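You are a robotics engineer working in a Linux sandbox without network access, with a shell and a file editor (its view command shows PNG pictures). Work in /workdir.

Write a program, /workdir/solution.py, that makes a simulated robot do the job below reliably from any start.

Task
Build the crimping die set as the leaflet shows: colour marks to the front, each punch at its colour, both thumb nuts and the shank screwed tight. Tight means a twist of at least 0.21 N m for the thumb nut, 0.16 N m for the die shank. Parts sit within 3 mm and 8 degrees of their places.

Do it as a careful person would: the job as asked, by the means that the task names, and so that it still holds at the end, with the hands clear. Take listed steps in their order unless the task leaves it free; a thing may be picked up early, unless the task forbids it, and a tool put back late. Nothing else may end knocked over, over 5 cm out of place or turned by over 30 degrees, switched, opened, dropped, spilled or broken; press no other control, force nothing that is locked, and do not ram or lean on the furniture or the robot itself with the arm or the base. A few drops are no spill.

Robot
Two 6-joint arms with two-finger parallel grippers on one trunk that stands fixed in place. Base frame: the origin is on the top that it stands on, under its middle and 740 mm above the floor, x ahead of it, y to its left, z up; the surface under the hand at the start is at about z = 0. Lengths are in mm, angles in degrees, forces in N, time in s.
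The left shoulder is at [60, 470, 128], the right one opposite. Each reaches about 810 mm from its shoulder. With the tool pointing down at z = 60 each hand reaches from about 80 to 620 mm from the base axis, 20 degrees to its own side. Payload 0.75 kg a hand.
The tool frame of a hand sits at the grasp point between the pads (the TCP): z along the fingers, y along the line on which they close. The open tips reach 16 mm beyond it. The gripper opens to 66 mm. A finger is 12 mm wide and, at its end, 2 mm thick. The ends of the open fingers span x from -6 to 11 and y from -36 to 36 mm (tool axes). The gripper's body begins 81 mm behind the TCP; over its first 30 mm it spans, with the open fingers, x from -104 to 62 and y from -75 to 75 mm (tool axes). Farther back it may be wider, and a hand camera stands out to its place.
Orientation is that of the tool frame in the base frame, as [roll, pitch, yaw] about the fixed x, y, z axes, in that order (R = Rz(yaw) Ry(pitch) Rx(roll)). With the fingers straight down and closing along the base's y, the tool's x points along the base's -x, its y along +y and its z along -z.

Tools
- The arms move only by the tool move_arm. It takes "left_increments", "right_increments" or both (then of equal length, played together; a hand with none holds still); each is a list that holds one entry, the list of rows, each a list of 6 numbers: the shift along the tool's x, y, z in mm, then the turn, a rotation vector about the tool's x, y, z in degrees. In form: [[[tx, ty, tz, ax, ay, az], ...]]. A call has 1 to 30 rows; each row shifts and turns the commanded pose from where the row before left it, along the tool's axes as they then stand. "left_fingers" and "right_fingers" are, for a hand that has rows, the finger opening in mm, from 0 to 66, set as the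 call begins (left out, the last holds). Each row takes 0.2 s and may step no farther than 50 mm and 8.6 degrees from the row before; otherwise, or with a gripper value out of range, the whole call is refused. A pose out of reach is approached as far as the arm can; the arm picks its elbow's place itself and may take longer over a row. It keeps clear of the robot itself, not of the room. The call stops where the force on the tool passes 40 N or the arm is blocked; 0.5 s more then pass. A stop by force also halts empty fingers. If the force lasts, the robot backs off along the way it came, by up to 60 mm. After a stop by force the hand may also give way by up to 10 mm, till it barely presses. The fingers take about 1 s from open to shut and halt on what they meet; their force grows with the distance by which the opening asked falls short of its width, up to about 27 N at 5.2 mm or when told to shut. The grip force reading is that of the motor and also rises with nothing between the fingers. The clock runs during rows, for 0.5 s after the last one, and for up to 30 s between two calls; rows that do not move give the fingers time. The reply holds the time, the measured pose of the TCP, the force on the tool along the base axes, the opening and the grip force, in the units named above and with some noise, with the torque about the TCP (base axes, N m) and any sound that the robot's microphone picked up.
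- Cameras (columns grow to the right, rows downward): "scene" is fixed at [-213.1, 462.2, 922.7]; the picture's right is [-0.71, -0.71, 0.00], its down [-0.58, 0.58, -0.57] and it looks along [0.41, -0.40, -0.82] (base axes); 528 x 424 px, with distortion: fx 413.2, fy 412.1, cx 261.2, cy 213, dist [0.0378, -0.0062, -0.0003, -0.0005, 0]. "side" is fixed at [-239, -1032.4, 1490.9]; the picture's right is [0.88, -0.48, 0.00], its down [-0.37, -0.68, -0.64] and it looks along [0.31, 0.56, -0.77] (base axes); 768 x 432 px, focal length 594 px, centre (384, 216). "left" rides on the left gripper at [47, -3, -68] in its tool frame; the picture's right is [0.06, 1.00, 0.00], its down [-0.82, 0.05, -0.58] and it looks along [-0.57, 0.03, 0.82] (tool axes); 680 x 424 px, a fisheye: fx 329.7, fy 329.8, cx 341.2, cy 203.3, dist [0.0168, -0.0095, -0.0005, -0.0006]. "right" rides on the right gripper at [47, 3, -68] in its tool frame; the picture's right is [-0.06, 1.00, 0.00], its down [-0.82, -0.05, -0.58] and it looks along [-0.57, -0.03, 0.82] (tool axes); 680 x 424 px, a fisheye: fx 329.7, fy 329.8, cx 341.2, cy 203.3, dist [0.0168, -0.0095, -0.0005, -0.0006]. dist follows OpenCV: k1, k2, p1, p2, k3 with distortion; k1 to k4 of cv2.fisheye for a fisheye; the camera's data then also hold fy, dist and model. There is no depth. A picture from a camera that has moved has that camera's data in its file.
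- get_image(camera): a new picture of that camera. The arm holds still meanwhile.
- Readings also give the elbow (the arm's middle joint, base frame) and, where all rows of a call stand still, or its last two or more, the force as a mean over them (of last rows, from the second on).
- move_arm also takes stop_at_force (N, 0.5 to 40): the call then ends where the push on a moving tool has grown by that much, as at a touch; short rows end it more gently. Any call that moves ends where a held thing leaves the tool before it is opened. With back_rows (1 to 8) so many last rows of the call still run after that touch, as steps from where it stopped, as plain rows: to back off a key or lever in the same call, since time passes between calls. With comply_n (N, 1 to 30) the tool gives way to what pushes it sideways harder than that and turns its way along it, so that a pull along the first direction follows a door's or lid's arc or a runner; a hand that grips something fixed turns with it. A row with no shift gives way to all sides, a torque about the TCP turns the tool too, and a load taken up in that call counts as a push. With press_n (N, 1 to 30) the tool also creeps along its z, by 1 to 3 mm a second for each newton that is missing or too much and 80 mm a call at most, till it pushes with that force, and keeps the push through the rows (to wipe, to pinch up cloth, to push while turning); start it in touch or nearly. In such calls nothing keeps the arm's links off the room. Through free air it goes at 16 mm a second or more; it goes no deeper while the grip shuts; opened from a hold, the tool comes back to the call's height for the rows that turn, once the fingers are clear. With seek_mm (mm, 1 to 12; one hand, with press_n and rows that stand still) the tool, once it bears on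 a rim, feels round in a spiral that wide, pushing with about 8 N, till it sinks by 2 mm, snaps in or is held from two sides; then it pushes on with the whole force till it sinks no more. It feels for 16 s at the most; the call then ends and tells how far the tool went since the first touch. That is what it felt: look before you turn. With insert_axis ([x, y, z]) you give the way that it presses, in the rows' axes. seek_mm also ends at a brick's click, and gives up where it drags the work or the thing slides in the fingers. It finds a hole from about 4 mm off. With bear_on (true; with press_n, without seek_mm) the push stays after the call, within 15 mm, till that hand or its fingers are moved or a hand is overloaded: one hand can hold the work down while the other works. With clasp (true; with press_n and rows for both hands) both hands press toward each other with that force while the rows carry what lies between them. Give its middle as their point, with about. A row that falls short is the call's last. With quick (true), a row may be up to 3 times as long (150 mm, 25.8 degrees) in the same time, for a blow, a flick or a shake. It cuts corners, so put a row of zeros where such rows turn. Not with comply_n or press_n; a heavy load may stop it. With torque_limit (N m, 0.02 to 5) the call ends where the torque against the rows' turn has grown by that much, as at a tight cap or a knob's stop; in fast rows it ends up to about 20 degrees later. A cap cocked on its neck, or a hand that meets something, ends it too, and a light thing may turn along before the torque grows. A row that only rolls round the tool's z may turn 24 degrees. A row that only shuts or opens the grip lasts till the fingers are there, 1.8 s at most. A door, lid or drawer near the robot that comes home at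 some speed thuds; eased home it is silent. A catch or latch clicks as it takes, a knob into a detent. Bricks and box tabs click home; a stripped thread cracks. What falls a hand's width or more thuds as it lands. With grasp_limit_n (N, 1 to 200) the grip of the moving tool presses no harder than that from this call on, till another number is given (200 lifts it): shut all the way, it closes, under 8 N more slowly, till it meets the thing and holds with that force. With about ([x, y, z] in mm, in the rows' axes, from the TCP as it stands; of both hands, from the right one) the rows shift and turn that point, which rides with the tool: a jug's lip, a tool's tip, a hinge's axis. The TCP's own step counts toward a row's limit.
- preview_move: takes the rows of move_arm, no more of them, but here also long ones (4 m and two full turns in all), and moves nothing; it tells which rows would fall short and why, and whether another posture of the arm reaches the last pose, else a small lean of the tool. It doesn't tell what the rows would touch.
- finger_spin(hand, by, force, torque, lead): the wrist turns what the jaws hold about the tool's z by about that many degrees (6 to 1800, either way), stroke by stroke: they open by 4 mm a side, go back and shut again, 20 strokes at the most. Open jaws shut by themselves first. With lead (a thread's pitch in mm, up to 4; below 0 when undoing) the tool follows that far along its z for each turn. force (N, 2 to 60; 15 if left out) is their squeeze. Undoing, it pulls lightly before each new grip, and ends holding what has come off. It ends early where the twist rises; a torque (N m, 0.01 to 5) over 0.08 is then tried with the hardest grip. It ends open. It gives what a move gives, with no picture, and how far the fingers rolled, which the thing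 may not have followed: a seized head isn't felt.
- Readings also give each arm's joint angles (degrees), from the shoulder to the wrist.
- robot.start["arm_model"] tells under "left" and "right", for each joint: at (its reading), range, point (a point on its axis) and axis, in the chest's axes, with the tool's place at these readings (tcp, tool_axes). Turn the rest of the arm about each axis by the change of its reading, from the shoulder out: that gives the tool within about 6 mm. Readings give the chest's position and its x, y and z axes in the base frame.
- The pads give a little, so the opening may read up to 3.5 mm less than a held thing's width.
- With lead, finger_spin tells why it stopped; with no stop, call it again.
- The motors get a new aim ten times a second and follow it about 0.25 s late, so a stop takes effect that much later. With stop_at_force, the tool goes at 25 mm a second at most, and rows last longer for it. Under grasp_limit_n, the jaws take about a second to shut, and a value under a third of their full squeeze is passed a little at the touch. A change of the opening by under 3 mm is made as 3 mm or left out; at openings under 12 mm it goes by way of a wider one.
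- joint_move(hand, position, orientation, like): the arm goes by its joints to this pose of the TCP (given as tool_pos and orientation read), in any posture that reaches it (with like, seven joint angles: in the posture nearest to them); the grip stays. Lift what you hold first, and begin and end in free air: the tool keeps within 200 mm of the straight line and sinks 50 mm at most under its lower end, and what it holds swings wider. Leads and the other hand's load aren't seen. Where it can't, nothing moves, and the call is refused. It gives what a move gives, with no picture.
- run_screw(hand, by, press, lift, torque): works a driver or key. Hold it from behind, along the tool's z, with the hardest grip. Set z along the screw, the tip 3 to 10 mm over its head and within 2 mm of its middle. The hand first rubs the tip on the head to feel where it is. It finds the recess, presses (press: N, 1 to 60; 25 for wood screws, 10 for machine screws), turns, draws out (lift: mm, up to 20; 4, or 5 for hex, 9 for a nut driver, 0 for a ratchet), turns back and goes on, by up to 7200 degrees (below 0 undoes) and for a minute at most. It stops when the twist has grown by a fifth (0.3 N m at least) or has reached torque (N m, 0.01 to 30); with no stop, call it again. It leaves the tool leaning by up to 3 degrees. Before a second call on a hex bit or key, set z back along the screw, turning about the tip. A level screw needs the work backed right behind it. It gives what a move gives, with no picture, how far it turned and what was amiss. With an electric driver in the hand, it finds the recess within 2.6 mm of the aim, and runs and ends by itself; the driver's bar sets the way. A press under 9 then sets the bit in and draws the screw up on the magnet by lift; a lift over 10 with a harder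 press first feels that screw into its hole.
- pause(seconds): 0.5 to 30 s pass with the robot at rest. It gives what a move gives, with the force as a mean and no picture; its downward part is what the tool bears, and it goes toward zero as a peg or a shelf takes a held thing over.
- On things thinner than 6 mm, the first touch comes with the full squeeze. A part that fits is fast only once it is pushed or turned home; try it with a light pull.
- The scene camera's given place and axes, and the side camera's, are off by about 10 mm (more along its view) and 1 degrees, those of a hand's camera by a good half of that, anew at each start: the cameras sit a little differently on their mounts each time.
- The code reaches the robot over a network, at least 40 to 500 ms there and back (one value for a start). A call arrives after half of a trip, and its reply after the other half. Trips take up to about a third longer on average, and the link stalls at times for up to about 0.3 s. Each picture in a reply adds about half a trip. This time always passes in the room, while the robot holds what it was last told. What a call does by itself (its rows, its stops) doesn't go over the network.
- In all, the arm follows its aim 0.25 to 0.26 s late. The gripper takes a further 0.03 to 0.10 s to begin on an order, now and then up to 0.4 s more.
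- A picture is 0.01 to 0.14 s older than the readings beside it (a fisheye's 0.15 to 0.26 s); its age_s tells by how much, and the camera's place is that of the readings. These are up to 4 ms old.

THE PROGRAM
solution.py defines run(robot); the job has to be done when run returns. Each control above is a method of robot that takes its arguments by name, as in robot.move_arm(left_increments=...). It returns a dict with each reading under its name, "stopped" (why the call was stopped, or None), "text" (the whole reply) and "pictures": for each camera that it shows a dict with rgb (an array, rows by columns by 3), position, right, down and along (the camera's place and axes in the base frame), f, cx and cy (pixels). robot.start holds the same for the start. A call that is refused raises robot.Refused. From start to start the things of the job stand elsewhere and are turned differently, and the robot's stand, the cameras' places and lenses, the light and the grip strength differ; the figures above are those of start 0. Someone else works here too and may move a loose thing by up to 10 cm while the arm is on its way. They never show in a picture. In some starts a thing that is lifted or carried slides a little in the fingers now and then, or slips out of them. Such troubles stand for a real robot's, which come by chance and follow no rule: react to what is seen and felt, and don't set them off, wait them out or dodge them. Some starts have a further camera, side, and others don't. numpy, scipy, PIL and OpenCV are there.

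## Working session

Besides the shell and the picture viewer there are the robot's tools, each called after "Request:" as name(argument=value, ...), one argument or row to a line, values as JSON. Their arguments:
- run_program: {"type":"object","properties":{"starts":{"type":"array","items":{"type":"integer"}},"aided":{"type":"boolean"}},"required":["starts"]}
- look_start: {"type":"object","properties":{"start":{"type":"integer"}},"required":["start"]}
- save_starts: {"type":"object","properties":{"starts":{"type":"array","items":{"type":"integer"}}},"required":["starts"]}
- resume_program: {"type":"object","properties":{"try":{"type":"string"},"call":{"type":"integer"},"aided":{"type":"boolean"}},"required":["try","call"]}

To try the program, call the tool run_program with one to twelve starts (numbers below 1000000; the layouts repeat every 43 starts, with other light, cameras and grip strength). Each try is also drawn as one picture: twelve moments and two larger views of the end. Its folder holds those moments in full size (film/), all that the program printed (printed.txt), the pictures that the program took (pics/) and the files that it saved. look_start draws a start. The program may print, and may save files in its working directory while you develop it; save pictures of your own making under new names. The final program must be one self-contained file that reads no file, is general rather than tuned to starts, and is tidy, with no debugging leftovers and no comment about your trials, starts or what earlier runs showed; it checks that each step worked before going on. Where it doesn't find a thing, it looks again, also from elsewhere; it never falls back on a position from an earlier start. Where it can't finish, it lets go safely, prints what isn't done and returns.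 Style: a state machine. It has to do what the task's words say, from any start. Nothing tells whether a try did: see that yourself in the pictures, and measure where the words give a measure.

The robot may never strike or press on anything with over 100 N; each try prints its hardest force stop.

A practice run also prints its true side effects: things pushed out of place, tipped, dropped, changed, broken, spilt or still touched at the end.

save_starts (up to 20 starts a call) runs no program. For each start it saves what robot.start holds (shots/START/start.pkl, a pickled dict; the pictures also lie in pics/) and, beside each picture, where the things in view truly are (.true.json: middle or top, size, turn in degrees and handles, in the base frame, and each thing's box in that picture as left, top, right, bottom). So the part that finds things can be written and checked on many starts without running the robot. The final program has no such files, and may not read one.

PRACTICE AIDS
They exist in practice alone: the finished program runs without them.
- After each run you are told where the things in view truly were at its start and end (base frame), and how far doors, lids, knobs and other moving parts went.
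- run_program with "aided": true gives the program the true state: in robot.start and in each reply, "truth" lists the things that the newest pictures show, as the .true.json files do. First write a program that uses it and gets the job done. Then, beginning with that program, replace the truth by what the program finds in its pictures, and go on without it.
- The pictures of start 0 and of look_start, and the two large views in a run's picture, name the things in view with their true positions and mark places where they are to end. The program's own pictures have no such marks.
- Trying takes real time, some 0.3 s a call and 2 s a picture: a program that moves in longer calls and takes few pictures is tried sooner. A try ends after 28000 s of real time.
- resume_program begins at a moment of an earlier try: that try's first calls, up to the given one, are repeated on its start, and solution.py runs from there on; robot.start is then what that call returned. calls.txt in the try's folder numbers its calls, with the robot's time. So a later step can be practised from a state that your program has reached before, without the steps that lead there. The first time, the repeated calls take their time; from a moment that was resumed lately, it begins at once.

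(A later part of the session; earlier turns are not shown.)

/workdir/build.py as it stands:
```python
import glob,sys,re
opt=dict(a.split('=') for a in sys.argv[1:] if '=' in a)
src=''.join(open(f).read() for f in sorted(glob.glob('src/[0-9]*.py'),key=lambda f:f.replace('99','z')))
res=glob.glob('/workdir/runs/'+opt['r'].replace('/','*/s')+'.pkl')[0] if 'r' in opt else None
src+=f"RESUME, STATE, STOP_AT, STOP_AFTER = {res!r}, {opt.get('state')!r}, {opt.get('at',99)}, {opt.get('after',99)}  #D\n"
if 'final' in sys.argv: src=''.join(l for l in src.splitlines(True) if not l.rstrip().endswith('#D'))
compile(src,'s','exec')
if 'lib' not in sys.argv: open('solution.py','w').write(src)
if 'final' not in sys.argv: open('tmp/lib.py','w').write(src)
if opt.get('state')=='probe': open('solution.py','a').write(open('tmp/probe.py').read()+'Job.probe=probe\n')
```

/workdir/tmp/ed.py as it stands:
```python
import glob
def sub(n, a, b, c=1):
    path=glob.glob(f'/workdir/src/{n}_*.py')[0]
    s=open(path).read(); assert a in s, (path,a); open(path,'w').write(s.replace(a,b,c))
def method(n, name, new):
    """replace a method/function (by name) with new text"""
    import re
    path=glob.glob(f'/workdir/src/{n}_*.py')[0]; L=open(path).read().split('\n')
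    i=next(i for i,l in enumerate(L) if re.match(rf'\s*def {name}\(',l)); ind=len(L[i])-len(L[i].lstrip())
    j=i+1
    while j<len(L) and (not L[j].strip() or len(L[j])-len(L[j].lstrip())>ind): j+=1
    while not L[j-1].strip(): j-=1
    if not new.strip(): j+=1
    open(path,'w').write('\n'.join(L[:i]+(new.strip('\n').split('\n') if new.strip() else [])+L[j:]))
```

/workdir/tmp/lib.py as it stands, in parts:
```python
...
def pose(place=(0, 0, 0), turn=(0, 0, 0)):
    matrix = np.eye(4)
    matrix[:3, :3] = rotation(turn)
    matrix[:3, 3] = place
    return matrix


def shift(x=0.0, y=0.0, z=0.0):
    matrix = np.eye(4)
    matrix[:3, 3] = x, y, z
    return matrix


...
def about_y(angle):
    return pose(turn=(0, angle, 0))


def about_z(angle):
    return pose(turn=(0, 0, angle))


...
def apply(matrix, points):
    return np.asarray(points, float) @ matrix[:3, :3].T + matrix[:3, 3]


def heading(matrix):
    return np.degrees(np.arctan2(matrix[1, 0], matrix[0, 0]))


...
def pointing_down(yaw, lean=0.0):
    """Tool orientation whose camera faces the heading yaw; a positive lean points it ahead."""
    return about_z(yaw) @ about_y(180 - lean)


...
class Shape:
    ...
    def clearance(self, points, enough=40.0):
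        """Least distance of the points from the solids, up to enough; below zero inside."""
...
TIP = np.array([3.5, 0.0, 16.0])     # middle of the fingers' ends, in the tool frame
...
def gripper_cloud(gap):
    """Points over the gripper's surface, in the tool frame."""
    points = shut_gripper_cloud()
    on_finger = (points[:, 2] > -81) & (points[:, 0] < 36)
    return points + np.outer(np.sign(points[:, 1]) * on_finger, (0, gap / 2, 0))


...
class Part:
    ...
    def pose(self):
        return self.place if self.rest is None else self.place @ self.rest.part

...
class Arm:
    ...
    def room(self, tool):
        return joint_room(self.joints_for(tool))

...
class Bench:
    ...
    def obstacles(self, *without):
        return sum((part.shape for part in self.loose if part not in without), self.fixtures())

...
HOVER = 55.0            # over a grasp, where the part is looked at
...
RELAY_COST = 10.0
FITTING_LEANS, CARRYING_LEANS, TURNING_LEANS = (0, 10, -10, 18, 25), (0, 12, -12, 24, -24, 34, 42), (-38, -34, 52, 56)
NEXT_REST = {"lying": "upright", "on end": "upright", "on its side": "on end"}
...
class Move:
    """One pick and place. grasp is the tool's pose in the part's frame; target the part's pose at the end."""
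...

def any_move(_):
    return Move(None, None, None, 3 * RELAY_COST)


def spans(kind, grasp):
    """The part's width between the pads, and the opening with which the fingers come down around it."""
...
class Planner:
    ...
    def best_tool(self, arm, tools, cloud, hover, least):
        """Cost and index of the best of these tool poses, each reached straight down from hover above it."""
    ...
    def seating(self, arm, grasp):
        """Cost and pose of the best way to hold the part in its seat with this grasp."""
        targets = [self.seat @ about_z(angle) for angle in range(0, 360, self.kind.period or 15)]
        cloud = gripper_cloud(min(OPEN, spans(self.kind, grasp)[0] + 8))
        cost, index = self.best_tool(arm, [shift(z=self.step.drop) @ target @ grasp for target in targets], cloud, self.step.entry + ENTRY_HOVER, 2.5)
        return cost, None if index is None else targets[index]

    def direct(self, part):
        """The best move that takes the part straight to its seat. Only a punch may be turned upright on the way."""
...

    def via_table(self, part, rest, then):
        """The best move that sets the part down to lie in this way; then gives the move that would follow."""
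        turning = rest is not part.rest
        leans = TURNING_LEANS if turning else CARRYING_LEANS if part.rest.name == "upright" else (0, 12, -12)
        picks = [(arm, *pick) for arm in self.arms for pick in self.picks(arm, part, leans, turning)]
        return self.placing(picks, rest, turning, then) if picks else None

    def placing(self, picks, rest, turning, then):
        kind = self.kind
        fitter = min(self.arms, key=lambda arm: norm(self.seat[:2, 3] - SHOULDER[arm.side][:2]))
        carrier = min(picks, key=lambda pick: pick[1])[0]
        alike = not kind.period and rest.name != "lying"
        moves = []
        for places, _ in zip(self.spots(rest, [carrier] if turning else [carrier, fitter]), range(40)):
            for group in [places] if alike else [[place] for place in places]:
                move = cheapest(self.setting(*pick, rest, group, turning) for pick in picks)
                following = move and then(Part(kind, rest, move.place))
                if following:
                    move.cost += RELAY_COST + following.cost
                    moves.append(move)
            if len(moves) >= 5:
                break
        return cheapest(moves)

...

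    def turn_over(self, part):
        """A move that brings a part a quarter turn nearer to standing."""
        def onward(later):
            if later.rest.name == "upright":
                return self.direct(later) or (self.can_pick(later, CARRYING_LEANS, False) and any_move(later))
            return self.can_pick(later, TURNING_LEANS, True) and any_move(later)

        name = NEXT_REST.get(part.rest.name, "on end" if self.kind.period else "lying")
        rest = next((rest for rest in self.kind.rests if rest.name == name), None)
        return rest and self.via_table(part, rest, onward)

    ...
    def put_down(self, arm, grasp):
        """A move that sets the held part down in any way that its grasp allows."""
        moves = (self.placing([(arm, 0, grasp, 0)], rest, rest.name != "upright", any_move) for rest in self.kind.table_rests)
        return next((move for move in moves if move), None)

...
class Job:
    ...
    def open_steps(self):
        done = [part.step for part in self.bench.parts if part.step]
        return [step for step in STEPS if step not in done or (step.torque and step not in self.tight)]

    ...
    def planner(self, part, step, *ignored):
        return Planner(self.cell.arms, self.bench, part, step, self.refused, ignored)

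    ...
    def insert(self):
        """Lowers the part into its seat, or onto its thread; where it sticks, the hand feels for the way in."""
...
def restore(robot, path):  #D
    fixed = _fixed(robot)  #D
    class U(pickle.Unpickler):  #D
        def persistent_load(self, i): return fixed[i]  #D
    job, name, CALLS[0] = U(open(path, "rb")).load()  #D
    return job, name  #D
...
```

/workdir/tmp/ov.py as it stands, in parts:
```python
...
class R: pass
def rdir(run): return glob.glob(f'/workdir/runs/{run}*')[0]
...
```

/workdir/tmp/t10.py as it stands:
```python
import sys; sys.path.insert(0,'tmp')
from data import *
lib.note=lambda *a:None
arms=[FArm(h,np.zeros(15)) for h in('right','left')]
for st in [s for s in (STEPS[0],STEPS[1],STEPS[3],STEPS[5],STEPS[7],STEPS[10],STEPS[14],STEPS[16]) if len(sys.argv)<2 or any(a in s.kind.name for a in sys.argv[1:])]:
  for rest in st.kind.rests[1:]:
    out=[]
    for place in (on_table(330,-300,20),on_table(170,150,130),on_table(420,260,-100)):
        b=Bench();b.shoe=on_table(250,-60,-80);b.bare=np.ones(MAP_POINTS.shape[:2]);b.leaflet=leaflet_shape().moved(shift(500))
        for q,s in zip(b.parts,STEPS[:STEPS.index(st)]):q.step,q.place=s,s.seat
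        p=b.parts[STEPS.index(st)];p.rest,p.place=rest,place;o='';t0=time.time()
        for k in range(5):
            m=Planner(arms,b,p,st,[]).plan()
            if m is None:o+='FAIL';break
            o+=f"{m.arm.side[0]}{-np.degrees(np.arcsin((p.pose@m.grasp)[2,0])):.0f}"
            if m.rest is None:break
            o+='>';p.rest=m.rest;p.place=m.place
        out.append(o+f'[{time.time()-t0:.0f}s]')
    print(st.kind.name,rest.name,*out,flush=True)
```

```bash
cd /workdir && cat > tmp/e.py <<'EOF'
from ed import *
method('7','can_pick','')
method('7','via_table','''
    def ways(self, rest, grasp):
        """The part's poses, in the frame of this rest, that the grasp can set down from above with the fingers level."""
        kind = self.kind
        spin = about_z(0 if kind.period else np.degrees(np.arctan2(grasp[0, 1], grasp[1, 1])))
        ends = [np.eye(4), about_y(180) @ shift(z=-kind.height)][:1 + kind.reversible]
        ways = [rest.part @ end @ about_z(turn) @ spin for end, turn in product(ends, (0,) if kind.period == 360 else (0, 180))]
        return [way for way in ways if (way @ grasp)[2, 2] < -0.5 and abs((way @ grasp)[2, 1]) < 0.1]

    def picks_toward(self, part, rest):
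        """Arms and grasps by which the part can be taken up to be set down in this way."""
        turning = rest is not part.rest
        leans = TURNING_LEANS if turning else CARRYING_LEANS if rest.name == "upright" else (0, 12, -12)
        return [(arm, cost + (not turning) * (lean / 18) ** 2, grasp) for arm in self.arms
                for cost, grasp, lean in self.picks(arm, part, leans, turning) if self.ways(rest, grasp)]

    def via_table(self, part, rest, then):
        """The best move that sets the part down to lie in this way; then gives the move that would follow."""
        picks = self.picks_toward(part, rest)
        return self.placing(picks, rest, rest is not part.rest, then) if picks else None
''')
method('7','setting','''
    def setting(self, arm, cost, grasp, rest, places):
        """The best move that sets the part down at one of the places with this grasp."""
        options = [(place, place @ way) for place, way in product(places, self.ways(rest, grasp))]
        cloud = gripper_cloud(spans(self.kind, grasp)[1])
        placing, index = self.best_tool(arm, [target @ grasp for _, target in options], cloud, HOVER, 6)
        return None if index is None else Move(arm, grasp, options[index][1], 0.5 * (cost + placing), rest, options[index][0])
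''')
sub('7','self.setting(*pick, rest, group, turning)','self.setting(*pick, rest, group)')
sub('7','[(arm, 0, grasp, 0)]','[(arm, 0, grasp)]')
method('7','turn_over','''
    def next_rest(self, part):
        name = NEXT_REST.get(part.rest.name, "on end" if self.kind.period else "lying")
        return next((rest for rest in self.kind.rests if rest.name == name), None)

    def turn_over(self, part):
        """A move that brings a part a quarter turn nearer to standing."""
        def onward(later):
            ready = self.direct(later) if later.rest.name == "upright" else self.picks_toward(later, self.next_rest(later)) and any_move(later)
            return ready or (self.picks_toward(later, later.rest) and any_move(later, 4))

        rest = self.next_rest(part)
        return rest and self.via_table(part, rest, onward)
''')
sub('7','''def any_move(_):
    return Move(None, None, None, 3 * RELAY_COST)''','''def any_move(_, relays=3):
    """Stands in for moves that are not planned yet."""
    return Move(None, None, None, relays * RELAY_COST)''')
EOF
cd tmp && python e.py && cd .. && python build.py lib && timeout 570 python tmp/t10.py; python build.py after=6
```

```text
anvil on its side r-34>r-38>r0[0s] l-38>l52>l0[0s] l-38>l52>l0[0s]
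anvil on end r-38>r0[0s] l52>l0[0s] l52>l0[0s]
anvil upside down r-34>r-38>r0[1s] l-38>r52>l0[1s] l-38>r52>l0[1s]
strip guide on its side r-34>l0>r52>r0[7s] l-34>l12>l52>l0[7s] l-34>l12>l52>l0[7s]
strip guide on end r0>r52>r0[8s] l52>l0[0s] l52>l0[0s]
strip guide upside down r-38>r0>r52>r0[9s] l-38>r56>r0[1s] l-38>r56>r0[1s]
stop post lying r-38>r0[2s] l-38>r10[2s] l-38>r10[2s]
spring lying r-38>r0[1s] l-38>l0[1s] l52>l0[1s]
guide bush lying r-12>l56>l0[8s] l0>l56>l0[11s] l56>l0[1s]
guide bush upside down r-38>l12>l56>l0[9s] l-38>l56>l0[2s] l-38>l56>l0[2s]
red punch lying r-34[0s] l-34[0s] l-34[0s]
thumb nut lying r0>l52>l0[8s] l12>l52>l0[8s] l52>l0[1s]
thumb nut upside down r-38>l12>l52>l0[6s] l-38>l52>l0[1s] l-38>l52>l0[1s]
shank lying r-38>r0[1s] l-38>r0[1s] l-38>r0[1s]
shank upside down r-38>r0>r52>r0[8s] l-38>l-38>r0[2s] l-38>l-38>r0[2s]
```

Request:
run_program(
  starts=[0,1,2,3],
  aided=true,
)

```text
start 0: the program ran to its end; ended at 908 s after 758 calls; force stops 0; side effects: none; picture: runs/033_start0/film.png
truly, at the start (base frame, mm): die shoe middle [256.0, -182.0, 63.0], turned 32.0 degrees; anvil middle [321.0, 69.0, 12.0], turned -99.0 degrees; strip guide middle [160.0, 179.0, 10.0], turned 76.0 degrees; stop post middle [390.0, -26.0, 20.0], turned -41.0 degrees; die spring middle [373.0, 17.0, 25.0], turned 176.0 degrees; guide bush middle [350.0, 225.0, 14.0], turned -38.0 degrees; strip guide middle [523.0, 363.0, 10.0], turned 151.0 degrees; stop post middle [410.0, 280.0, 20.0], turned -51.0 degrees; die spring middle [128.0, 361.0, 25.0], turned -56.0 degrees; guide bush middle [275.0, 180.0, 14.0], turned 179.0 degrees; punch plate middle [461.0, -14.0, 6.0], turned 84.0 degrees; wire punch middle [268.0, -435.0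, 26.0], turned -104.0 degrees; sleeve punch middle [288.0, -354.0, 26.0], turned -104.0 degrees; trim punch middle [278.0, -394.0, 26.0], turned -104.0 degrees; top plate middle [211.0, -20.0, 11.0], turned -179.0 degrees; thumb nut middle [445.0, -241.0, 8.0], turned -76.0 degrees
truly, at the end (base frame, mm): die shoe middle [256.0, -182.0, 63.0], turned 32.0 degrees; anvil middle [256.0, -181.0, 34.0], turned 32.0 degrees; strip guide middle [237.0, -149.0, 32.0], turned -150.0 degrees; stop post middle [297.0, -157.0, 42.0], turned -105.0 degrees; die spring middle [191.0, -222.0, 47.0], turned -163.0 degrees; guide bush middle [191.0, -222.0, 86.0], turned -120.0 degrees; strip guide middle [276.0, -214.0, 32.0], turned -148.0 degrees; stop post middle [216.0, -207.0, 42.0], turned 56.0 degrees; die spring middle [321.0, -142.0, 47.0], turned -135.0 degrees; guide bush middle [321.0, -142.0, 86.0], turned 123.0 degrees; punch plate middle [461.0, -14.0, 6.0], turned 84.0 degrees; wire punch middle [268.0, -435.0, 26.0], turned -104.0 degrees; sleeve punch middle [288.0, -354.0, 26.0], turned -104.0 degrees; trim punch middle [278.0, -394.0, 26.0], turned -104.0 degrees; top plate middle [211.0, -20.0, 11.0], turned -179.0 degrees; thumb nut middle [445.0, -241.0, 8.0], turned -76.0 degrees
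choose: no way to move the punch plate
choose: no way to move the punch plate
choose: no way to move the punch plate
choose: no way to move the punch plate
choose: no way to move the punch plate
choose: no way to move the punch plate
choose: no way to move the punch plate
Not done: punch plate, red punch, yellow punch, green punch, top plate, thumb nut, thumb nut, shank

start 1: the program ran to its end; ended at 1088 s after 704 calls; force stops 0; side effects: none; picture: runs/033_start1/film.png
truly, at the start (base frame, mm): die shoe middle [216.0, -115.0, 63.0], turned 38.0 degrees; anvil middle [434.0, 270.0, 12.0], turned -108.0 degrees; strip guide middle [330.0, 309.0, 10.0], turned -138.0 degrees; stop post middle [236.0, 174.0, 20.0], turned -61.0 degrees; die spring middle [187.0, 335.0, 25.0], turned 158.0 degrees; guide bush middle [144.0, 90.0, 14.0], turned 93.0 degrees; strip guide middle [93.0, 187.0, 10.0], turned 67.0 degrees; stop post middle [307.0, 176.0, 20.0], turned 87.0 degrees; die spring middle [197.0, 420.0, 25.0], turned -20.0 degrees; guide bush middle [368.0, 458.0, 14.0], turned 23.0 degrees; punch plate middle [351.0, 97.0, 6.0], turned -12.0 degrees; wire punch middle [206.0, -361.0, 26.0], turned -95.0 degrees; sleeve punch middle [213.0, -277.0, 26.0], turned -95.0 degrees; trim punch middle [210.0, -319.0, 26.0], turned -95.0 degrees; top plate middle [439.0, -186.0, 11.0], turned -97.0 degrees; thumb nut middle [335.0, -261.0, 8.0], turned 33.0 degrees
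truly, at the end (base frame, mm): die shoe middle [216.0, -112.0, 63.0], turned 39.0 degrees; anvil middle [216.0, -112.0, 34.0], turned 39.0 degrees; strip guide middle [240.0, -142.0, 32.0], turned -141.0 degrees; stop post middle [178.0, -143.0, 42.0], turned -115.0 degrees; die spring middle [274.0, -64.0, 47.0], turned 121.0 degrees; guide bush middle [144.0, 90.0, 14.0], turned 93.0 degrees; strip guide middle [192.0, -83.0, 32.0], turned 39.0 degrees; stop post middle [253.0, -82.0, 42.0], turned 173.0 degrees; die spring middle [197.0, 420.0, 25.0], turned -20.0 degrees; guide bush middle [368.0, 458.0, 14.0], turned 23.0 degrees; punch plate middle [351.0, 97.0, 6.0], turned -12.0 degrees; wire punch middle [206.0, -361.0, 26.0], turned -95.0 degrees; sleeve punch middle [213.0, -277.0, 26.0], turned -95.0 degrees; trim punch middle [210.0, -319.0, 26.0], turned -95.0 degrees; top plate middle [439.0, -186.0, 11.0], turned -97.0 degrees; thumb nut middle [335.0, -261.0, 8.0], turned 33.0 degrees
insert: the spring sticks 4 mm over its seat
align: the left arm was stopped
search: the spring was not found
search: the spring was not found
search: the spring was not found
search: the spring was not found
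search: the spring was not found
Not done: spring, spring, guide bush, guide bush, punch plate, red punch, yellow punch, green punch, top plate, thumb nut, thumb nut, shank

start 2: the program ran to its end; ended at 1300 s after 913 calls; force stops 0; side effects: none; picture: runs/033_start2/film.png
truly, at the start (base frame, mm): die shoe middle [220.0, -52.0, 63.0], turned -2.0 degrees; anvil middle [407.0, 65.0, 12.0], turned 84.0 degrees; strip guide middle [233.0, 66.0, 10.0], turned -168.0 degrees; stop post middle [224.0, 107.0, 20.0], turned -19.0 degrees; die spring middle [418.0, 230.0, 25.0], turned -108.0 degrees; guide bush middle [320.0, 336.0, 14.0], turned 115.0 degrees; strip guide middle [337.0, 400.0, 10.0], turned -26.0 degrees; stop post middle [191.0, 316.0, 20.0], turned 112.0 degrees; die spring middle [85.0, 252.0, 25.0], turned -147.0 degrees; guide bush middle [113.0, 159.0, 14.0], turned -88.0 degrees; punch plate middle [314.0, 126.0, 6.0], turned 88.0 degrees; wire punch middle [135.0, -331.0, 26.0], turned -96.0 degrees; sleeve punch middle [144.0, -248.0, 26.0], turned -96.0 degrees; trim punch middle [140.0, -289.0, 26.0], turned -96.0 degrees; top plate middle [414.0, -202.0, 11.0], turned 106.0 degrees; thumb nut middle [239.0, -251.0, 8.0], turned -79.0 degrees
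truly, at the end (base frame, mm): die shoe middle [221.0, -52.0, 63.0], turned -2.0 degrees; anvil middle [220.0, -52.0, 34.0], turned 178.0 degrees; strip guide middle [219.0, -90.0, 32.0], turned -2.0 degrees; stop post middle [269.0, -54.0, 42.0], turned -124.0 degrees; die spring middle [297.0, -54.0, 47.0], turned 57.0 degrees; guide bush middle [145.0, -50.0, 86.0], turned 50.0 degrees; strip guide middle [222.0, -15.0, 32.0], turned -2.0 degrees; stop post middle [173.0, -51.0, 42.0], turned -25.0 degrees; die spring middle [145.0, -51.0, 47.0], turned -48.0 degrees; guide bush middle [297.0, -54.0, 86.0], turned -61.0 degrees; punch plate middle [220.0, -51.0, 83.0], turned -2.0 degrees; wire punch middle [196.0, -50.0, 77.0], turned -67.0 degrees; sleeve punch middle [220.0, -51.0, 77.0], turned -171.0 degrees; trim punch middle [244.0, -51.0, 77.0], turned -172.0 degrees; top plate middle [414.0, -202.0, 11.0], turned 106.0 degrees; thumb nut middle [239.0, -251.0, 8.0], turned -79.0 degrees
grasp: the fingers did not close on the guide bush
align: the left arm was stopped on its way
grasp: the fingers did not close on the guide bush
choose: no way to move the top plate
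choose: no way to move the top plate
choose: no way to move the top plate
choose: no way to move the top plate
Not done: top plate, thumb nut, thumb nut, shank

start 3: the program ran to its end; ended at 835 s after 659 calls; force stops 0; side effects: none; picture: runs/033_start3/film.png
truly, at the start (base frame, mm): die shoe middle [249.0, -51.0, 63.0], turned -117.0 degrees; anvil middle [413.0, -69.0, 12.0], turned -64.0 degrees; strip guide middle [190.0, 140.0, 10.0], turned 26.0 degrees; stop post middle [248.0, 396.0, 20.0], turned -11.0 degrees; die spring middle [300.0, 113.0, 25.0], turned 137.0 degrees; guide bush middle [547.0, 199.0, 14.0], turned -105.0 degrees; strip guide middle [137.0, 216.0, 10.0], turned -31.0 degrees; stop post middle [336.0, 408.0, 20.0], turned 179.0 degrees; die spring middle [349.0, 302.0, 25.0], turned -70.0 degrees; guide bush middle [269.0, 243.0, 14.0], turned 36.0 degrees; punch plate middle [408.0, 143.0, 6.0], turned -75.0 degrees; wire punch middle [180.0, -308.0, 26.0], turned -83.0 degrees; sleeve punch middle [169.0, -225.0, 26.0], turned -83.0 degrees; trim punch middle [175.0, -266.0, 26.0], turned -83.0 degrees; top plate middle [444.0, -252.0, 11.0], turned 78.0 degrees; thumb nut middle [328.0, -257.0, 8.0], turned -62.0 degrees
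truly, at the end (base frame, mm): die shoe middle [249.0, -51.0, 63.0], turned -117.0 degrees; anvil middle [249.0, -51.0, 34.0], turned 63.0 degrees; strip guide middle [215.0, -34.0, 32.0], turned 64.0 degrees; stop post middle [271.0, -8.0, 42.0], turned 82.0 degrees; die spring middle [284.0, 17.0, 47.0], turned 78.0 degrees; guide bush middle [548.0, 200.0, 14.0], turned -136.0 degrees; strip guide middle [283.0, -68.0, 32.0], turned -117.0 degrees; stop post middle [228.0, -94.0, 42.0], turned 63.0 degrees; die spring middle [216.0, -119.0, 47.0], turned -101.0 degrees; guide bush middle [284.0, 17.0, 86.0], turned 20.0 degrees; punch plate middle [408.0, 143.0, 6.0], turned -75.0 degrees; wire punch middle [180.0, -308.0, 26.0], turned -83.0 degrees; sleeve punch middle [169.0, -225.0, 26.0], turned -83.0 degrees; trim punch middle [175.0, -266.0, 26.0], turned -83.0 degrees; top plate middle [444.0, -252.0, 11.0], turned 78.0 degrees; thumb nut middle [328.0, -257.0, 8.0], turned -62.0 degrees
insert: the spring is not seen between the fingers
grasp: the fingers did not close on the guide bush
grasp: the fingers did not close on the guide bush
grasp: the fingers did not close on the guide bush
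grasp: the fingers did not close on the guide bush
grasp: the fingers did not close on the guide bush
grasp: the fingers did not close on the guide bush
Not done: guide bush, punch plate, red punch, yellow punch, green punch, top plate, thumb nut, thumb nut, shank
```

```bash
cd /workdir && cat tmp/ov.py tmp/n.sh tmp/fv.py; sed -n 135,148p src/2_shapes.py; ls runs/033_start0 | grep -v '^v\|^s[0-9]'; ls runs/033_start0/s*.pkl | sed 's/.*\/s//' | sort -n | tail -2
```

```text
import sys,glob; sys.path.insert(0,'tmp')
from lib import *
import lib
lib.note=lambda *a:None
class R: pass
def rdir(run): return glob.glob(f'/workdir/runs/{run}*')[0]
def state(run,n):
    """job snapshot right after view n was taken, and the view"""
    d=rdir(run);V=pickle.load(open(d+'/log.pkl','rb'))[0];v=V[n]
    ss=sorted(int(f.split('/s')[-1][:-4]) for f in glob.glob(d+'/s[0-9]*.pkl'))
    for s in ss:
        job,name=lib.restore(R(),f'{d}/s{s}.pkl')
        if max(a.t for a in job.cell.arms)>v['t']+1e-3: break
        prev=job,name
    job=prev[0] if PREV[0] else job
    a=[a for a in job.cell.arms if a.side==v['side']][0];a.joints,a.gap=v['joints'],v['gap']
    w=View(a,np.load(f'{d}/v{n:03d}.npy'));w.n=n
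    return job,w
PREV=[False]
def draw(view,items,half=70,sc=3,centre=None,label='',gain=1.0):
    """items: (shape,place,covers)"""
    sh,pl,_=items[0]
    c=view.pixels(apply(pl,np.vstack(sh.corners)).mean(0)) if centre is None else np.array(centre,float)
    M=np.float32([[-sc,0,sc*(c[0]+half)],[0,-sc,sc*(c[1]+half)]])
    im=cv2.warpAffine(np.clip(view.rgb[...,::-1]*gain,0,255).astype(np.uint8),M,(int(2*half*sc),)*2,flags=cv2.INTER_CUBIC)
    for (sh,pl,cov),col in zip(items,((0,255,0),(255,0,255),(255,255,0))):
        p,_=view.visible(sh,pl,cov)
        for q in view.pixels(apply(pl,p)): cv2.circle(im,tuple(np.round((M@np.r_[q,1])*8).astype(int).tolist()),9,col,-1,cv2.LINE_AA,3)
    cv2.putText(im,f'{view.n} {label}',(4,16),0,.5,(0,255,255),2);return im
def mont(ims,cols):
    while len(ims)%cols: ims.append(ims[0]*0)
    cv2.imwrite('/workdir/tmp/a.png',np.vstack([np.hstack(ims[i:i+cols]) for i in range(0,len(ims),cols)]))
if __name__=='__main__':
    ims=[];half,sc,cols=float(sys.argv[1]),float(sys.argv[2]),int(sys.argv[3])
    for run,idx in zip(sys.argv[4::2],sys.argv[5::2]):
        for n in eval(idx):
            job,v=state(run,n);p=job.part
            P=v.tool@job.cell.held if job.cell.load else job.shoe@p.place if p.step else p.pose if p.rest else p.place
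            it=[(p.kind.shape,P,v.covers())]
            if job.cell.load and job.shoe is not None and not job.move.rest: it.append((job.bench.assembly(),job.shoe,job.cell.covers(v)))
            ims.append(draw(v,it,half,sc))
    mont(ims,cols)
#!/bin/bash
# n.sh RUN from-view-regex nlines : compact notes
f=$(ls -d /workdir/runs/$1*|head -1)/notes.txt
grep -v '^shoe\|^calib' $f | sed 's/  */ /g; s/\[ /[/g' | cut -c1-${W:-170} | awk -v p="$2" -v n="${3:-40}" -v b="${4:-0}" '{a[NR]=$0} !s && $0~p {s=NR} END{for(i=s-b;i<s+n&&i<=NR;i++)print a[i]}'
import sys; sys.path.insert(0,'tmp')
from ov import *
KINDS={s.kind.name:s.kind for s in STEPS}
def fits(run):
    d=rdir(run);V,M,F=pickle.load(open(d+'/log.pkl','rb'));return d,V,F
def view(d,V,n):
    v=V[n];a=Arm.__new__(Arm);a.side,a.errors,a.joints,a.gap=v['side'],v['errors'],v['joints'],v['gap']
    w=View(a,np.load(f'{d}/v{n:03d}.npy'));w.n=n;return w
if __name__=='__main__':
    ims=[];half,sc,cols=float(sys.argv[1]),float(sys.argv[2]),int(sys.argv[3])
    for run,idx in zip(sys.argv[4::2],sys.argv[5::2]):
        d,V,F=fits(run)
        for n in eval(idx):
            f=[f for f in F if f[1]==n and f[0]!='shoe'];f=f[0] if f[0][0]=='load' else f[-1];v=view(d,V,n)
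            ims.append(draw(v,[(KINDS[f[2]].shape,f[4],v.covers())],half,sc,label=f'{f[0]} {f[5]:.2f}'))
    mont(ims,cols)
    ((-22, 22), (-75, 75), (-111, -81)), ((38, 62), (-12, 12), (-82, -58)),
    ((-104, -40), (-23, 23), (-125, -81)), ((-35, 35), (-40, 40), (-215, -111)))


def finger_section(section, gap, side):
    z, x0, x1, y0, y1 = section
    return [(x, side * (gap / 2 + y), z) for x in (x0, x1) for y in (y0, y1)]


def fingers(gap):
    """Both fingers as solids, in the tool frame."""
    shape = Shape()
    for side, (a, b) in product((1, -1), ((0, 2), (1, 5))):
        shape.solid([p for section in FINGER_SECTIONS[a:b] for p in finger_section(section, gap, side)])
cal.pkl
calls.txt
film
film.png
log.pkl
notes.txt
pics
printed.txt
solution.py
757.pkl
758.pkl
```

View /workdir/runs/033_start0/film.png

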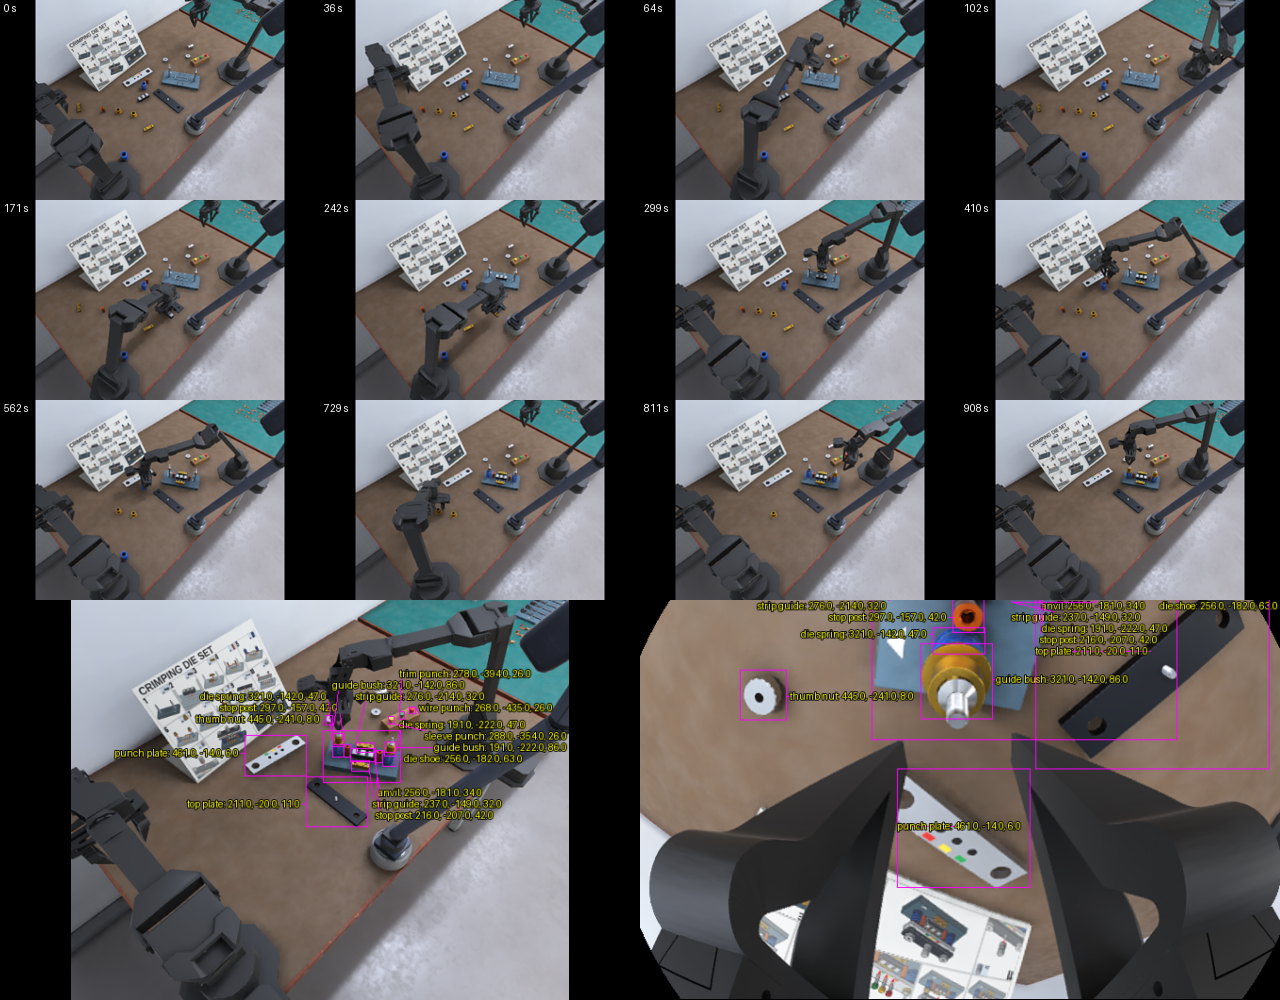

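```bash
cd /workdir && cat >> tmp/ov.py <<'EOF'
def snap(run,n=None):
    d=rdir(run);ss=sorted(int(f.split('/s')[-1][:-4]) for f in glob.glob(d+'/s[0-9]*.pkl'))
    s=ss[-1] if n is None else n if n>=0 else ss[n]
    return lib.restore(R(),f'{d}/s{s}.pkl')[0]
EOF
cat > tmp/t11.py <<'EOF'
import sys; sys.path.insert(0,'tmp')
from ov import *
for run in sys.argv[1:]:
    job=snap(run);st=job.open_steps()[0];p=[q for q in job.bench.loose if q.kind is st.kind][0]
    print(run,p.kind.name,p.place[:3,3],heading(p.place),'leaf',job.bench.leaflet.corners[0][[0,1]].ravel())
    P=job.planner(p,st)
    for a in job.cell.arms:
        pk=list(P.picks(a,p,CARRYING_LEANS,False))
        print(a.side,'picks',[(round(c,1),l,round(heading(g))) for c,g,l in pk])
        for lean in (0,10,-10,18,25):
          for yaw in (0,180):
            t=pointing_down(yaw,lean);t[:3,3]=(0,0,p.kind.pinch)-t[:3,:3]@(TIP+(0,0,-abs(lean)/14))
            cl=gripper_cloud(spans(p.kind,t)[1]);T=p.pose@t;pts=apply(T,cl)
            print('  ',lean,yaw,'pick room %.0f minz %.1f clr %.1f'%(min(a.room(T),a.room(shift(z=55)@T)),pts[:,2].min(),min(P.obstacles.clearance(pts[cl[:,2]<-3]+(0,0,z),18) for z in (0,12,30,55))),'seat %.1f'%P.seating(a,t)[0])
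EOF
python tmp/t11.py 033_start0 033_start2
```

```text
033_start0 punch plate [460.5 -15.4   0.9] 84.27536694127559 leaf [ 586.  -200.8    0.   542.   216.8    0. ]
right picks []
   0 0 pick room -3 minz 2.4 clr 18.0 seat 0.0
   0 180 pick room -3 minz 2.4 clr 18.0 seat 1.4
   10 0 pick room 11 minz 0.7 clr 18.0 seat 0.0
   10 180 pick room -4 minz 0.8 clr 18.0 seat 2.1
   -10 0 pick room -4 minz 0.9 clr 18.0 seat 0.0
   -10 180 pick room 13 minz 0.8 clr 18.0 seat 1.2
   18 0 pick room 18 minz -0.5 clr 18.0 seat 5.5
   18 180 pick room -5 minz -0.4 clr 18.0 seat 8.1
   25 0 pick room 22 minz -1.5 clr 18.0 seat inf
   25 180 pick room -6 minz -1.4 clr 18.0 seat inf
left picks []
   0 0 pick room -3 minz 2.4 clr 18.0 seat inf
   0 180 pick room -4 minz 2.4 clr 18.0 seat inf
   10 0 pick room -4 minz 0.7 clr 18.0 seat inf
   10 180 pick room -3 minz 0.8 clr 18.0 seat inf
   -10 0 pick room -4 minz 0.9 clr 18.0 seat inf
   -10 180 pick room -4 minz 0.8 clr 18.0 seat inf
   18 0 pick room -5 minz -0.5 clr 18.0 seat inf
   18 180 pick room 8 minz -0.4 clr 18.0 seat inf
   25 0 pick room -6 minz -1.5 clr 18.0 seat inf
   25 180 pick room 13 minz -1.4 clr 18.0 seat inf
033_start2 top plate [ 415.1 -199.5   -0.5] 106.04403253920917 leaf [ 530.  -284.8    0.   486.   132.8    0. ]
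right picks []
   0 0 pick room 40 minz 0.8 clr 18.0 seat 0.3
   0 180 pick room 41 minz 0.8 clr 18.0 seat 0.3
   10 0 pick room 42 minz -0.8 clr 18.0 seat 0.3
   10 180 pick room 38 minz -0.8 clr 18.0 seat 0.3
   -10 0 pick room 38 minz -0.7 clr 18.0 seat 0.2
   -10 180 pick room 42 minz -0.7 clr 18.0 seat 0.2
   18 0 pick room 43 minz -2.1 clr 18.0 seat 0.4
   18 180 pick room 35 minz -2.0 clr 18.0 seat 0.4
   25 0 pick room 42 minz -3.1 clr 18.0 seat 0.5
   25 180 pick room 32 minz -3.0 clr 18.0 seat 0.5
left picks []
   0 0 pick room -5 minz 0.8 clr 18.0 seat 0.9
   0 180 pick room -5 minz 0.8 clr 18.0 seat 0.9
   10 0 pick room -6 minz -0.8 clr 18.0 seat 0.3
   10 180 pick room -5 minz -0.8 clr 18.0 seat 0.3
   -10 0 pick room -5 minz -0.7 clr 18.0 seat 0.6
   -10 180 pick room -6 minz -0.7 clr 18.0 seat 0.6
   18 0 pick room -6 minz -2.1 clr 18.0 seat 0.3
   18 180 pick room -5 minz -2.0 clr 18.0 seat 0.3
   25 0 pick room -7 minz -3.1 clr 18.0 seat 0.4
   25 180 pick room -6 minz -3.0 clr 18.0 seat 0.4
```

```bash
cd /workdir && W=330 tmp/n.sh 033_start1 TROUBLE 24 22
```

```text
 close n1.0/6.1 g1.1/-1.0
 part 76 spring upright 0.94 0.69 68 [-0.3 0. -0.1 0.2 -0.3 -0. ]
 close g0.4/4.0 g0.5/2.1 g0.9/0.4
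== grasp t=523 calls=402
 lower g1.0/21.8:2 g1.2/16.1:3 g0.8/9.6:2 g1.3/2.9:3 g0.8/-0.4:2
 gap [2.6 6.2 2.7 1.3 0.4 3.2] 29.00 30.60 32.90 [0.4 0.9 0.9 -0.3 -0.3 -0.3]
== lift t=530 calls=408
 load 77 0.48 63 [-4.8 0.8 3. -0.4 -8.5 0. ]
== align t=532 calls=411
 load 78 0.48 62 [0.2 -0.1 -0.4 0.9 -0.1 -0.1]
 shoe 78 0.72 360 [0.1 2.1 -1.1 0.3 -0.1 -0.2]
 close n0.9/-0.6
 lower g0.3/10.4:3 g0.2/10.3:6 g0.8/10.2:7 g0.9/10.1:10
 load 79 0.50 62 [0. -0. -0.1 0. 0. 0. ]
 shoe 79 0.74 320 [0.1 -1.3 1. 0.1 -0.3 0.1]
 close n1.3/18.0 n2.6/8.5 n2.9/1.1 n2.0/7.3 g1.6/7.3 g1.9/3.6 g1.8/-1.0 n0.6/11.8 n0.7/5.1 g1.3/-0.8
== insert t=556 calls=431
 lower g1.4/88.1:2 g1.2/87.7:-1 g1.3/87.8:1 g0.5/86.9:3 g1.4/85.8:4 g1.4/85.8:4 n0.3/84.5:2
 load 80 0.47 64 [0.5 -0.3 -0.7 -1.3 -2.6 0.4]
 left 82.43
 load 81 0.41 66 [0.2 -0.2 -1.1 -0.8 -1.4 0.2]
 seek 2.20 3.99
TROUBLE the spring sticks 4 mm over its seat
== recover t=576 calls=442
== align t=593 calls=457
 load 82 0.59 63 [0.9 -0.5 -0.7 1.2 2. 0.1]
 shoe 82 0.86 222 [0.3 0. 0.5 0. -0.3 -0.1]
 close n5.9/-2.0
 lower n7.8/-19.1:-1
 load 83 0.64 64 [-1.1 0.2 0. -0.8 -11.9 -0. ]
 shoe 83 0.83 158 [0.4 0.2 -0. -0.1 -0.4 0.1]
STOPPED left move_arm stopped in row 4 (left hand): the held thing left the tool; the commanded pose is now the measured one []
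TROUBLE the left arm was stopped
== recover t=604 calls=466
LOST spring [258. -34.2 115.1] [80.2 36.3 115.1]
== choose t=605 calls=467
== search t=605 calls=467
TROUBLE the spring was not found
== recover t=698 calls=514
== choose t=701 calls=515
== search t=701 calls=515
TROUBLE the spring was not found
== recover t=796 calls=561
== choose t=799 calls=562
== search t=799 calls=562
found green punch upright 0.67 [209.4 -321.3 -1.5] -0.00
```

```bash
cd /workdir && W=250 tmp/n.sh 033_start2 TROUBLE 60 8 | grep -v '^ shoe\|^ close'; echo; W=250 tmp/n.sh 033_start3 TROUBLE 14 8;  W=250 tmp/n.sh 033_start3 "did not close" 16 8
```

```text
== approach t=699 calls=478
 part 92 guide bush upright 0.86 0.85 97 [-0.9 0.3 2.1 0.4 0.3 0. ]
 part 93 guide bush upright 0.82 0.79 96 [-0.2 0.1 -0. 0.4 -0. 0. ]
== grasp t=711 calls=486
 lower g0.5/15.7:2 g0.1/9.6:2 g0.6/3.4:2 g0.4/0.5:1
 gap [2.5 6.6 3.9 1.4 0.6 3.4] 21.50 33.23 32.90 [0.4 0. -0.3 -0.1 -0.1 -0.2]
TROUBLE the fingers did not close on the guide bush
== recover t=720 calls=492
== choose t=730 calls=500
== search t=730 calls=500
found guide bush upright 0.75 [113.1 160.9 0.8] 0.00
identify guide bush [95, 96] {'upright': np.float64(0.75), 'lying': np.float64(0.3), 'upside down': np.float64(0.2)}
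== choose t=743 calls=506
plan guide bush upright [114.3 161.3] left 6.43 None [297.6 -52.7 72. ] [-65.7 41. 52.9 -0. 75.9 -4. ]
== approach t=743 calls=506
 part 97 guide bush upright 0.69 0.84 96 [-1.3 0.6 0.6 0.3 -0.1 0. ]
 part 98 guide bush upright 0.72 0.85 96 [-0.2 0.2 -0. 0.3 -0. 0. ]
== grasp t=757 calls=514
 lower g0.6/15.9:2 g1.2/10.2:2 g1.0/4.5:2 g0.8/1.1:2 g0.4/-2.1:2
 gap [3. 6.1 4. 1.6 1.3 3.5] 22.90 23.00 33.10 [1.6 -0.1 2.7 0.2 0.1 0. ]
== lift t=764 calls=520
 load 99 0.83 81 [-0.3 0.2 0.4 -0.3 0.1 0. ]
== align t=767 calls=523
STOPPED left move_arm stopped in row 5 (left hand): the held thing left the tool; the commanded pose is now the measured one []
TROUBLE the left arm was stopped on its way
== recover t=770 calls=524
LOST guide bush [130.9 120. 124.2] [-94.5 168.9 124.2]
== choose t=772 calls=525
== search t=772 calls=525
found guide bush upright 0.65 [119.8 157.6 1.2] 0.00
identify guide bush [101, 102] {'upright': np.float64(0.71), 'lying': np.float64(0.29), 'upside down': np.float64(0.2)}
== choose t=789 calls=532
plan guide bush upright [118.6 157.6] right 6.40 None [297.6 -52.7 72. ] [61.2 15.6 96.7 -3.1 49.8 5.3]
== approach t=789 calls=532
 part 103 guide bush upright 0.87 0.72 96 [0.4 -1.3 2.4 0.2 0.3 0. ]
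 part 104 guide bush upright 0.81 0.66 95 [0.2 0.2 -1.4 -0.6 0.2 -0. ]
== grasp t=812 calls=544
 lower g0.1/16.5:2 g0.3/12.0:1 g0.2/4.5:1 g0.4/2.8:2 g0.6/0.8:1
 gap [3. 6.8 2.7 0.7 0.4 3.1] 22.60 33.20 33.30 [0.7 -0.1 0.4 -0.1 -0.3 -0.7]
TROUBLE the fingers did not close on the guide bush
== recover t=822 calls=551
== choose t=832 calls=559
== search t=832 calls=559
found guide bush upright 0.81 [119.5 156.6 1.3] -0.00
identify guide bush [107, 108] {'upright': np.float64(0.77), 'lying': np.float64(0.27), 'upside down': np.float64(0.19)}
== choose t=855 calls=568
plan guide bush upright [120.7 156.5] left 6.43 None [297.6 -52.7 72. ] [-65.7 41. 52.9 -0. 75.9 -4. ]
== approach t=855 calls=568
 part 109 guide bush upright 0.68 0.84 96 [-1.5 0.8 0.8 0.4 0.1 -0.2]
 part 110 guide bush upright 0.73 0.84 95 [0.2 0.1 -0.2 0.3 -0.1 -0. ]
== grasp t=868 calls=576
 lower g1.7/16.2:2 g1.4/9.5:1 g0.6/3.0:2 g0.3/0.1:2
 gap [2.9 5.5 4. 1.8 1.1 3.7] 21.50 23.00 33.30 [0.6 -0.4 0.8 -0.3 0.1 -0.3]
== lift t=875 calls=581
 load 111 0.90 77 [0. 0.2 0.5 -0. 0.2 -0. ]
== align t=878 calls=584
 load 112 0.86 77 [-0. 0.1 0. -0.1 -0. 0. ]
 lower g1.1/5.3:2 g0.9/-0.7:1

 close n1.3/0.9
 lower g0.6/8.7:2 g1.1/1.4:1 g0.7/-0.2:0
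 load 78 0.58 60 [0.1 -0.1 -0.4 -0. -0.4 0.1]
 shoe 78 0.91 54 [0.1 -0.4 -0.8 -0. -0. 0.1]
 close g0.2/5.5 g0.7/3.8 g0.5/0.2
== insert t=467 calls=372
 lower g0.4/88.6:-1 g0.2/85.6:0 g0.4/83.1:0 g0.1/77.5:1 g0.2/69.1:0 g0.2/63.2:-0 g0.2/57.0:1 g0.3/52.9:0 g0.2/46.6:-0 g0.8/40.3:-0 g0.3/36.1:0 g0.7/32.5:0 g0.9/27.0:1 g1.0/23.0:1 g0.9/18.0:1 g0.9/11.5:2 g0.8/4.7:2 g0.9/2.8:5 g1.5/2.8:8 g2.1/2.7:9
 load 79 0.40 58 [0.1 -0.2 -0.5 0.2 -0.3 0. ]
TROUBLE the spring is not seen between the fingers
== recover t=486 calls=393
== align t=503 calls=409
 load 80 0.58 59 [0.1 -0. -0.2 0.4 0.5 -0.2]
 shoe 80 0.90 63 [-0. 0.1 0.6 -0.1 0.2 -0. ]
 close n2.3/0.6 n0.5/4.6 g1.0/1.5
 lower g0.9/6.0:0 g1.1/-0.6:1
 load 81 0.58 60 [-0.1 -0. 0.1 -0.1 -0.1 0.1]
 shoe 81 0.96 50 [0.1 -0. -0.2 -0. -0. 0.1]
 close g0.6/8.5 g0.4/6.4 g0.8/1.9 g0.4/-2.7
== insert t=515 calls=422
 lower g0.6/84.8:1 g0.3/83.2:0 g0.5/75.7:-1 n0.5/67.2:1 g0.3/61.1:2 g0.5/55.3:1 g0.4/50.5:1 g0.1/42.9:1 g0.1/36.5:2 g0.2/30.3:1 g0.7/21.8:2 g0.3/15.4:1 g0.4/9.6:1 g0.5/6.6:1 g0.6/3.1:4 g1.2/2.7:6 g1.2/2.8:6 g1.2/2.6:10
 load 82 0.44 59 [-3.9 -0.1 1.4 0.1 -8.5 0. ]
 left 1.07
== approach t=587 calls=496
 part 91 guide bush upright 0.76 0.60 95 [-1.6 1.9 2.4 0.3 0.5 0.3]
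 close n2.2/4.2 g0.7/-0.3
 part 92 guide bush upright 0.80 0.74 96 [-1.2 0.3 1.3 0.1 -0.3 0. ]
 close g0.5/2.4 g0.7/-0.5
== grasp t=595 calls=503
 lower g1.0/16.1:2 g0.9/10.4:2 g0.3/4.1:2 g0.2/0.2:2
 gap [2.9 7.9 2.9 1.6 0.9 2.9] 21.30 32.95 33.00 [-1.1 0.5 0.4 0. -0.1 -0.4]
TROUBLE the fingers did not close on the guide bush
== recover t=603 calls=509
== choose t=610 calls=516
== search t=610 calls=516
found guide bush upright 0.67 [551.7 196.3 0.1] -0.00
identify guide bush [94, 95] {'upright': np.float64(0.74), 'lying': np.float64(0.26), 'upside down': np.float64(0.21)}
== choose t=620 calls=522
plan guide bush upright [550.8 197.4] left 7.22 None [217.1 -120.7 72. ] [-75.6 43.1 50.8 2.1 69.3 -4.9]
== approach t=620 calls=522
 part 96 guide bush upright 0.78 0.78 95 [-1.2 -0.3 1.6 0.1 0. -0.1]
 close n1.3/4.6 g0.4/-0.1
 part 97 guide bush upright 0.79 0.73 96 [0.3 1.2 -0.8 0.1 -0.3 0. ]
 close g0.9/4.4 g0.8/1.7 g0.6/-0.6
== grasp t=630 calls=530
 lower g0.4/15.8:2 g0.9/9.5:2 g0.4/3.6:1 g1.1/0.7:2
 gap [2.8 8.1 2.9 1.3 0.9 2.9] 21.30 32.92 32.80 [3.1 -0.3 0.5 -0.2 0.3 -0.3]
```

```bash
cd /workdir && python tmp/fv.py 120 1.6 4 033_start1 "[77,78,80,81,82,83]" 033_start3 "[79,82]"
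```

```text
Traceback (most recent call last):
  File "/workdir/tmp/fv.py", line 14, in <module>
    f=[f for f in F if f[1]==n and f[0]!='shoe'];f=f[0] if f[0][0]=='load' else f[-1];v=view(d,V,n)
                                                           ~^^^
IndexError: list index out of range
```

View /workdir/tmp/a.png

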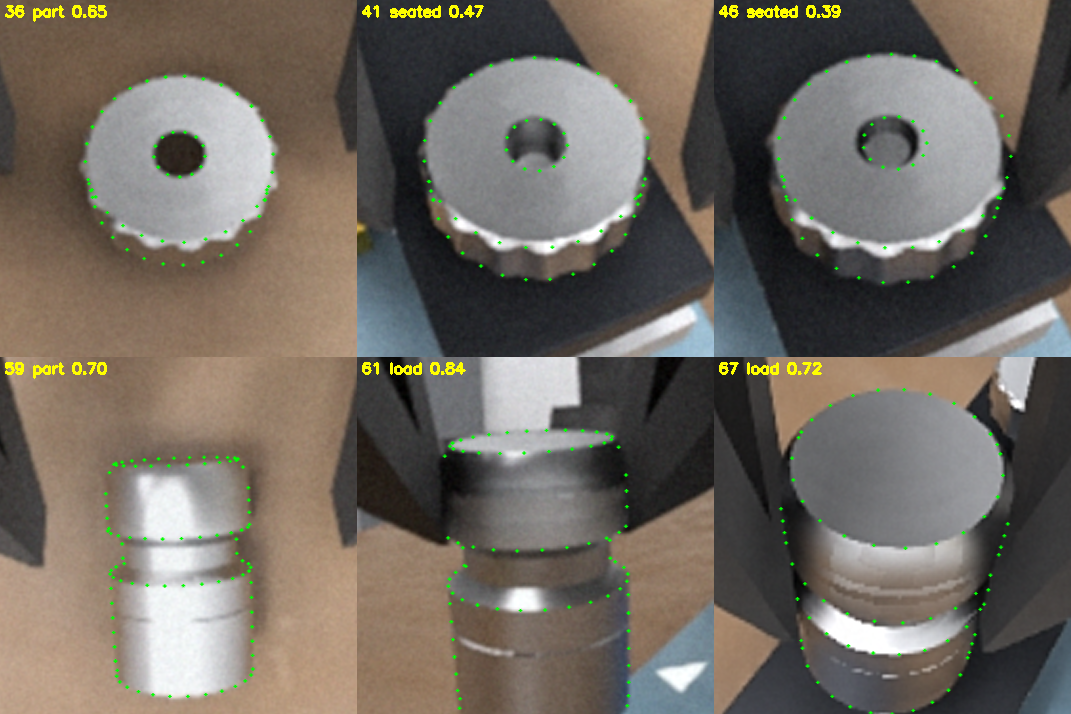

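```bash
cd /workdir && python tmp/fv.py 120 1.5 4 033_start1 "[76,77,78,81,82,83]" 033_start3 "[78,82]"
```

```text
(no output)
```

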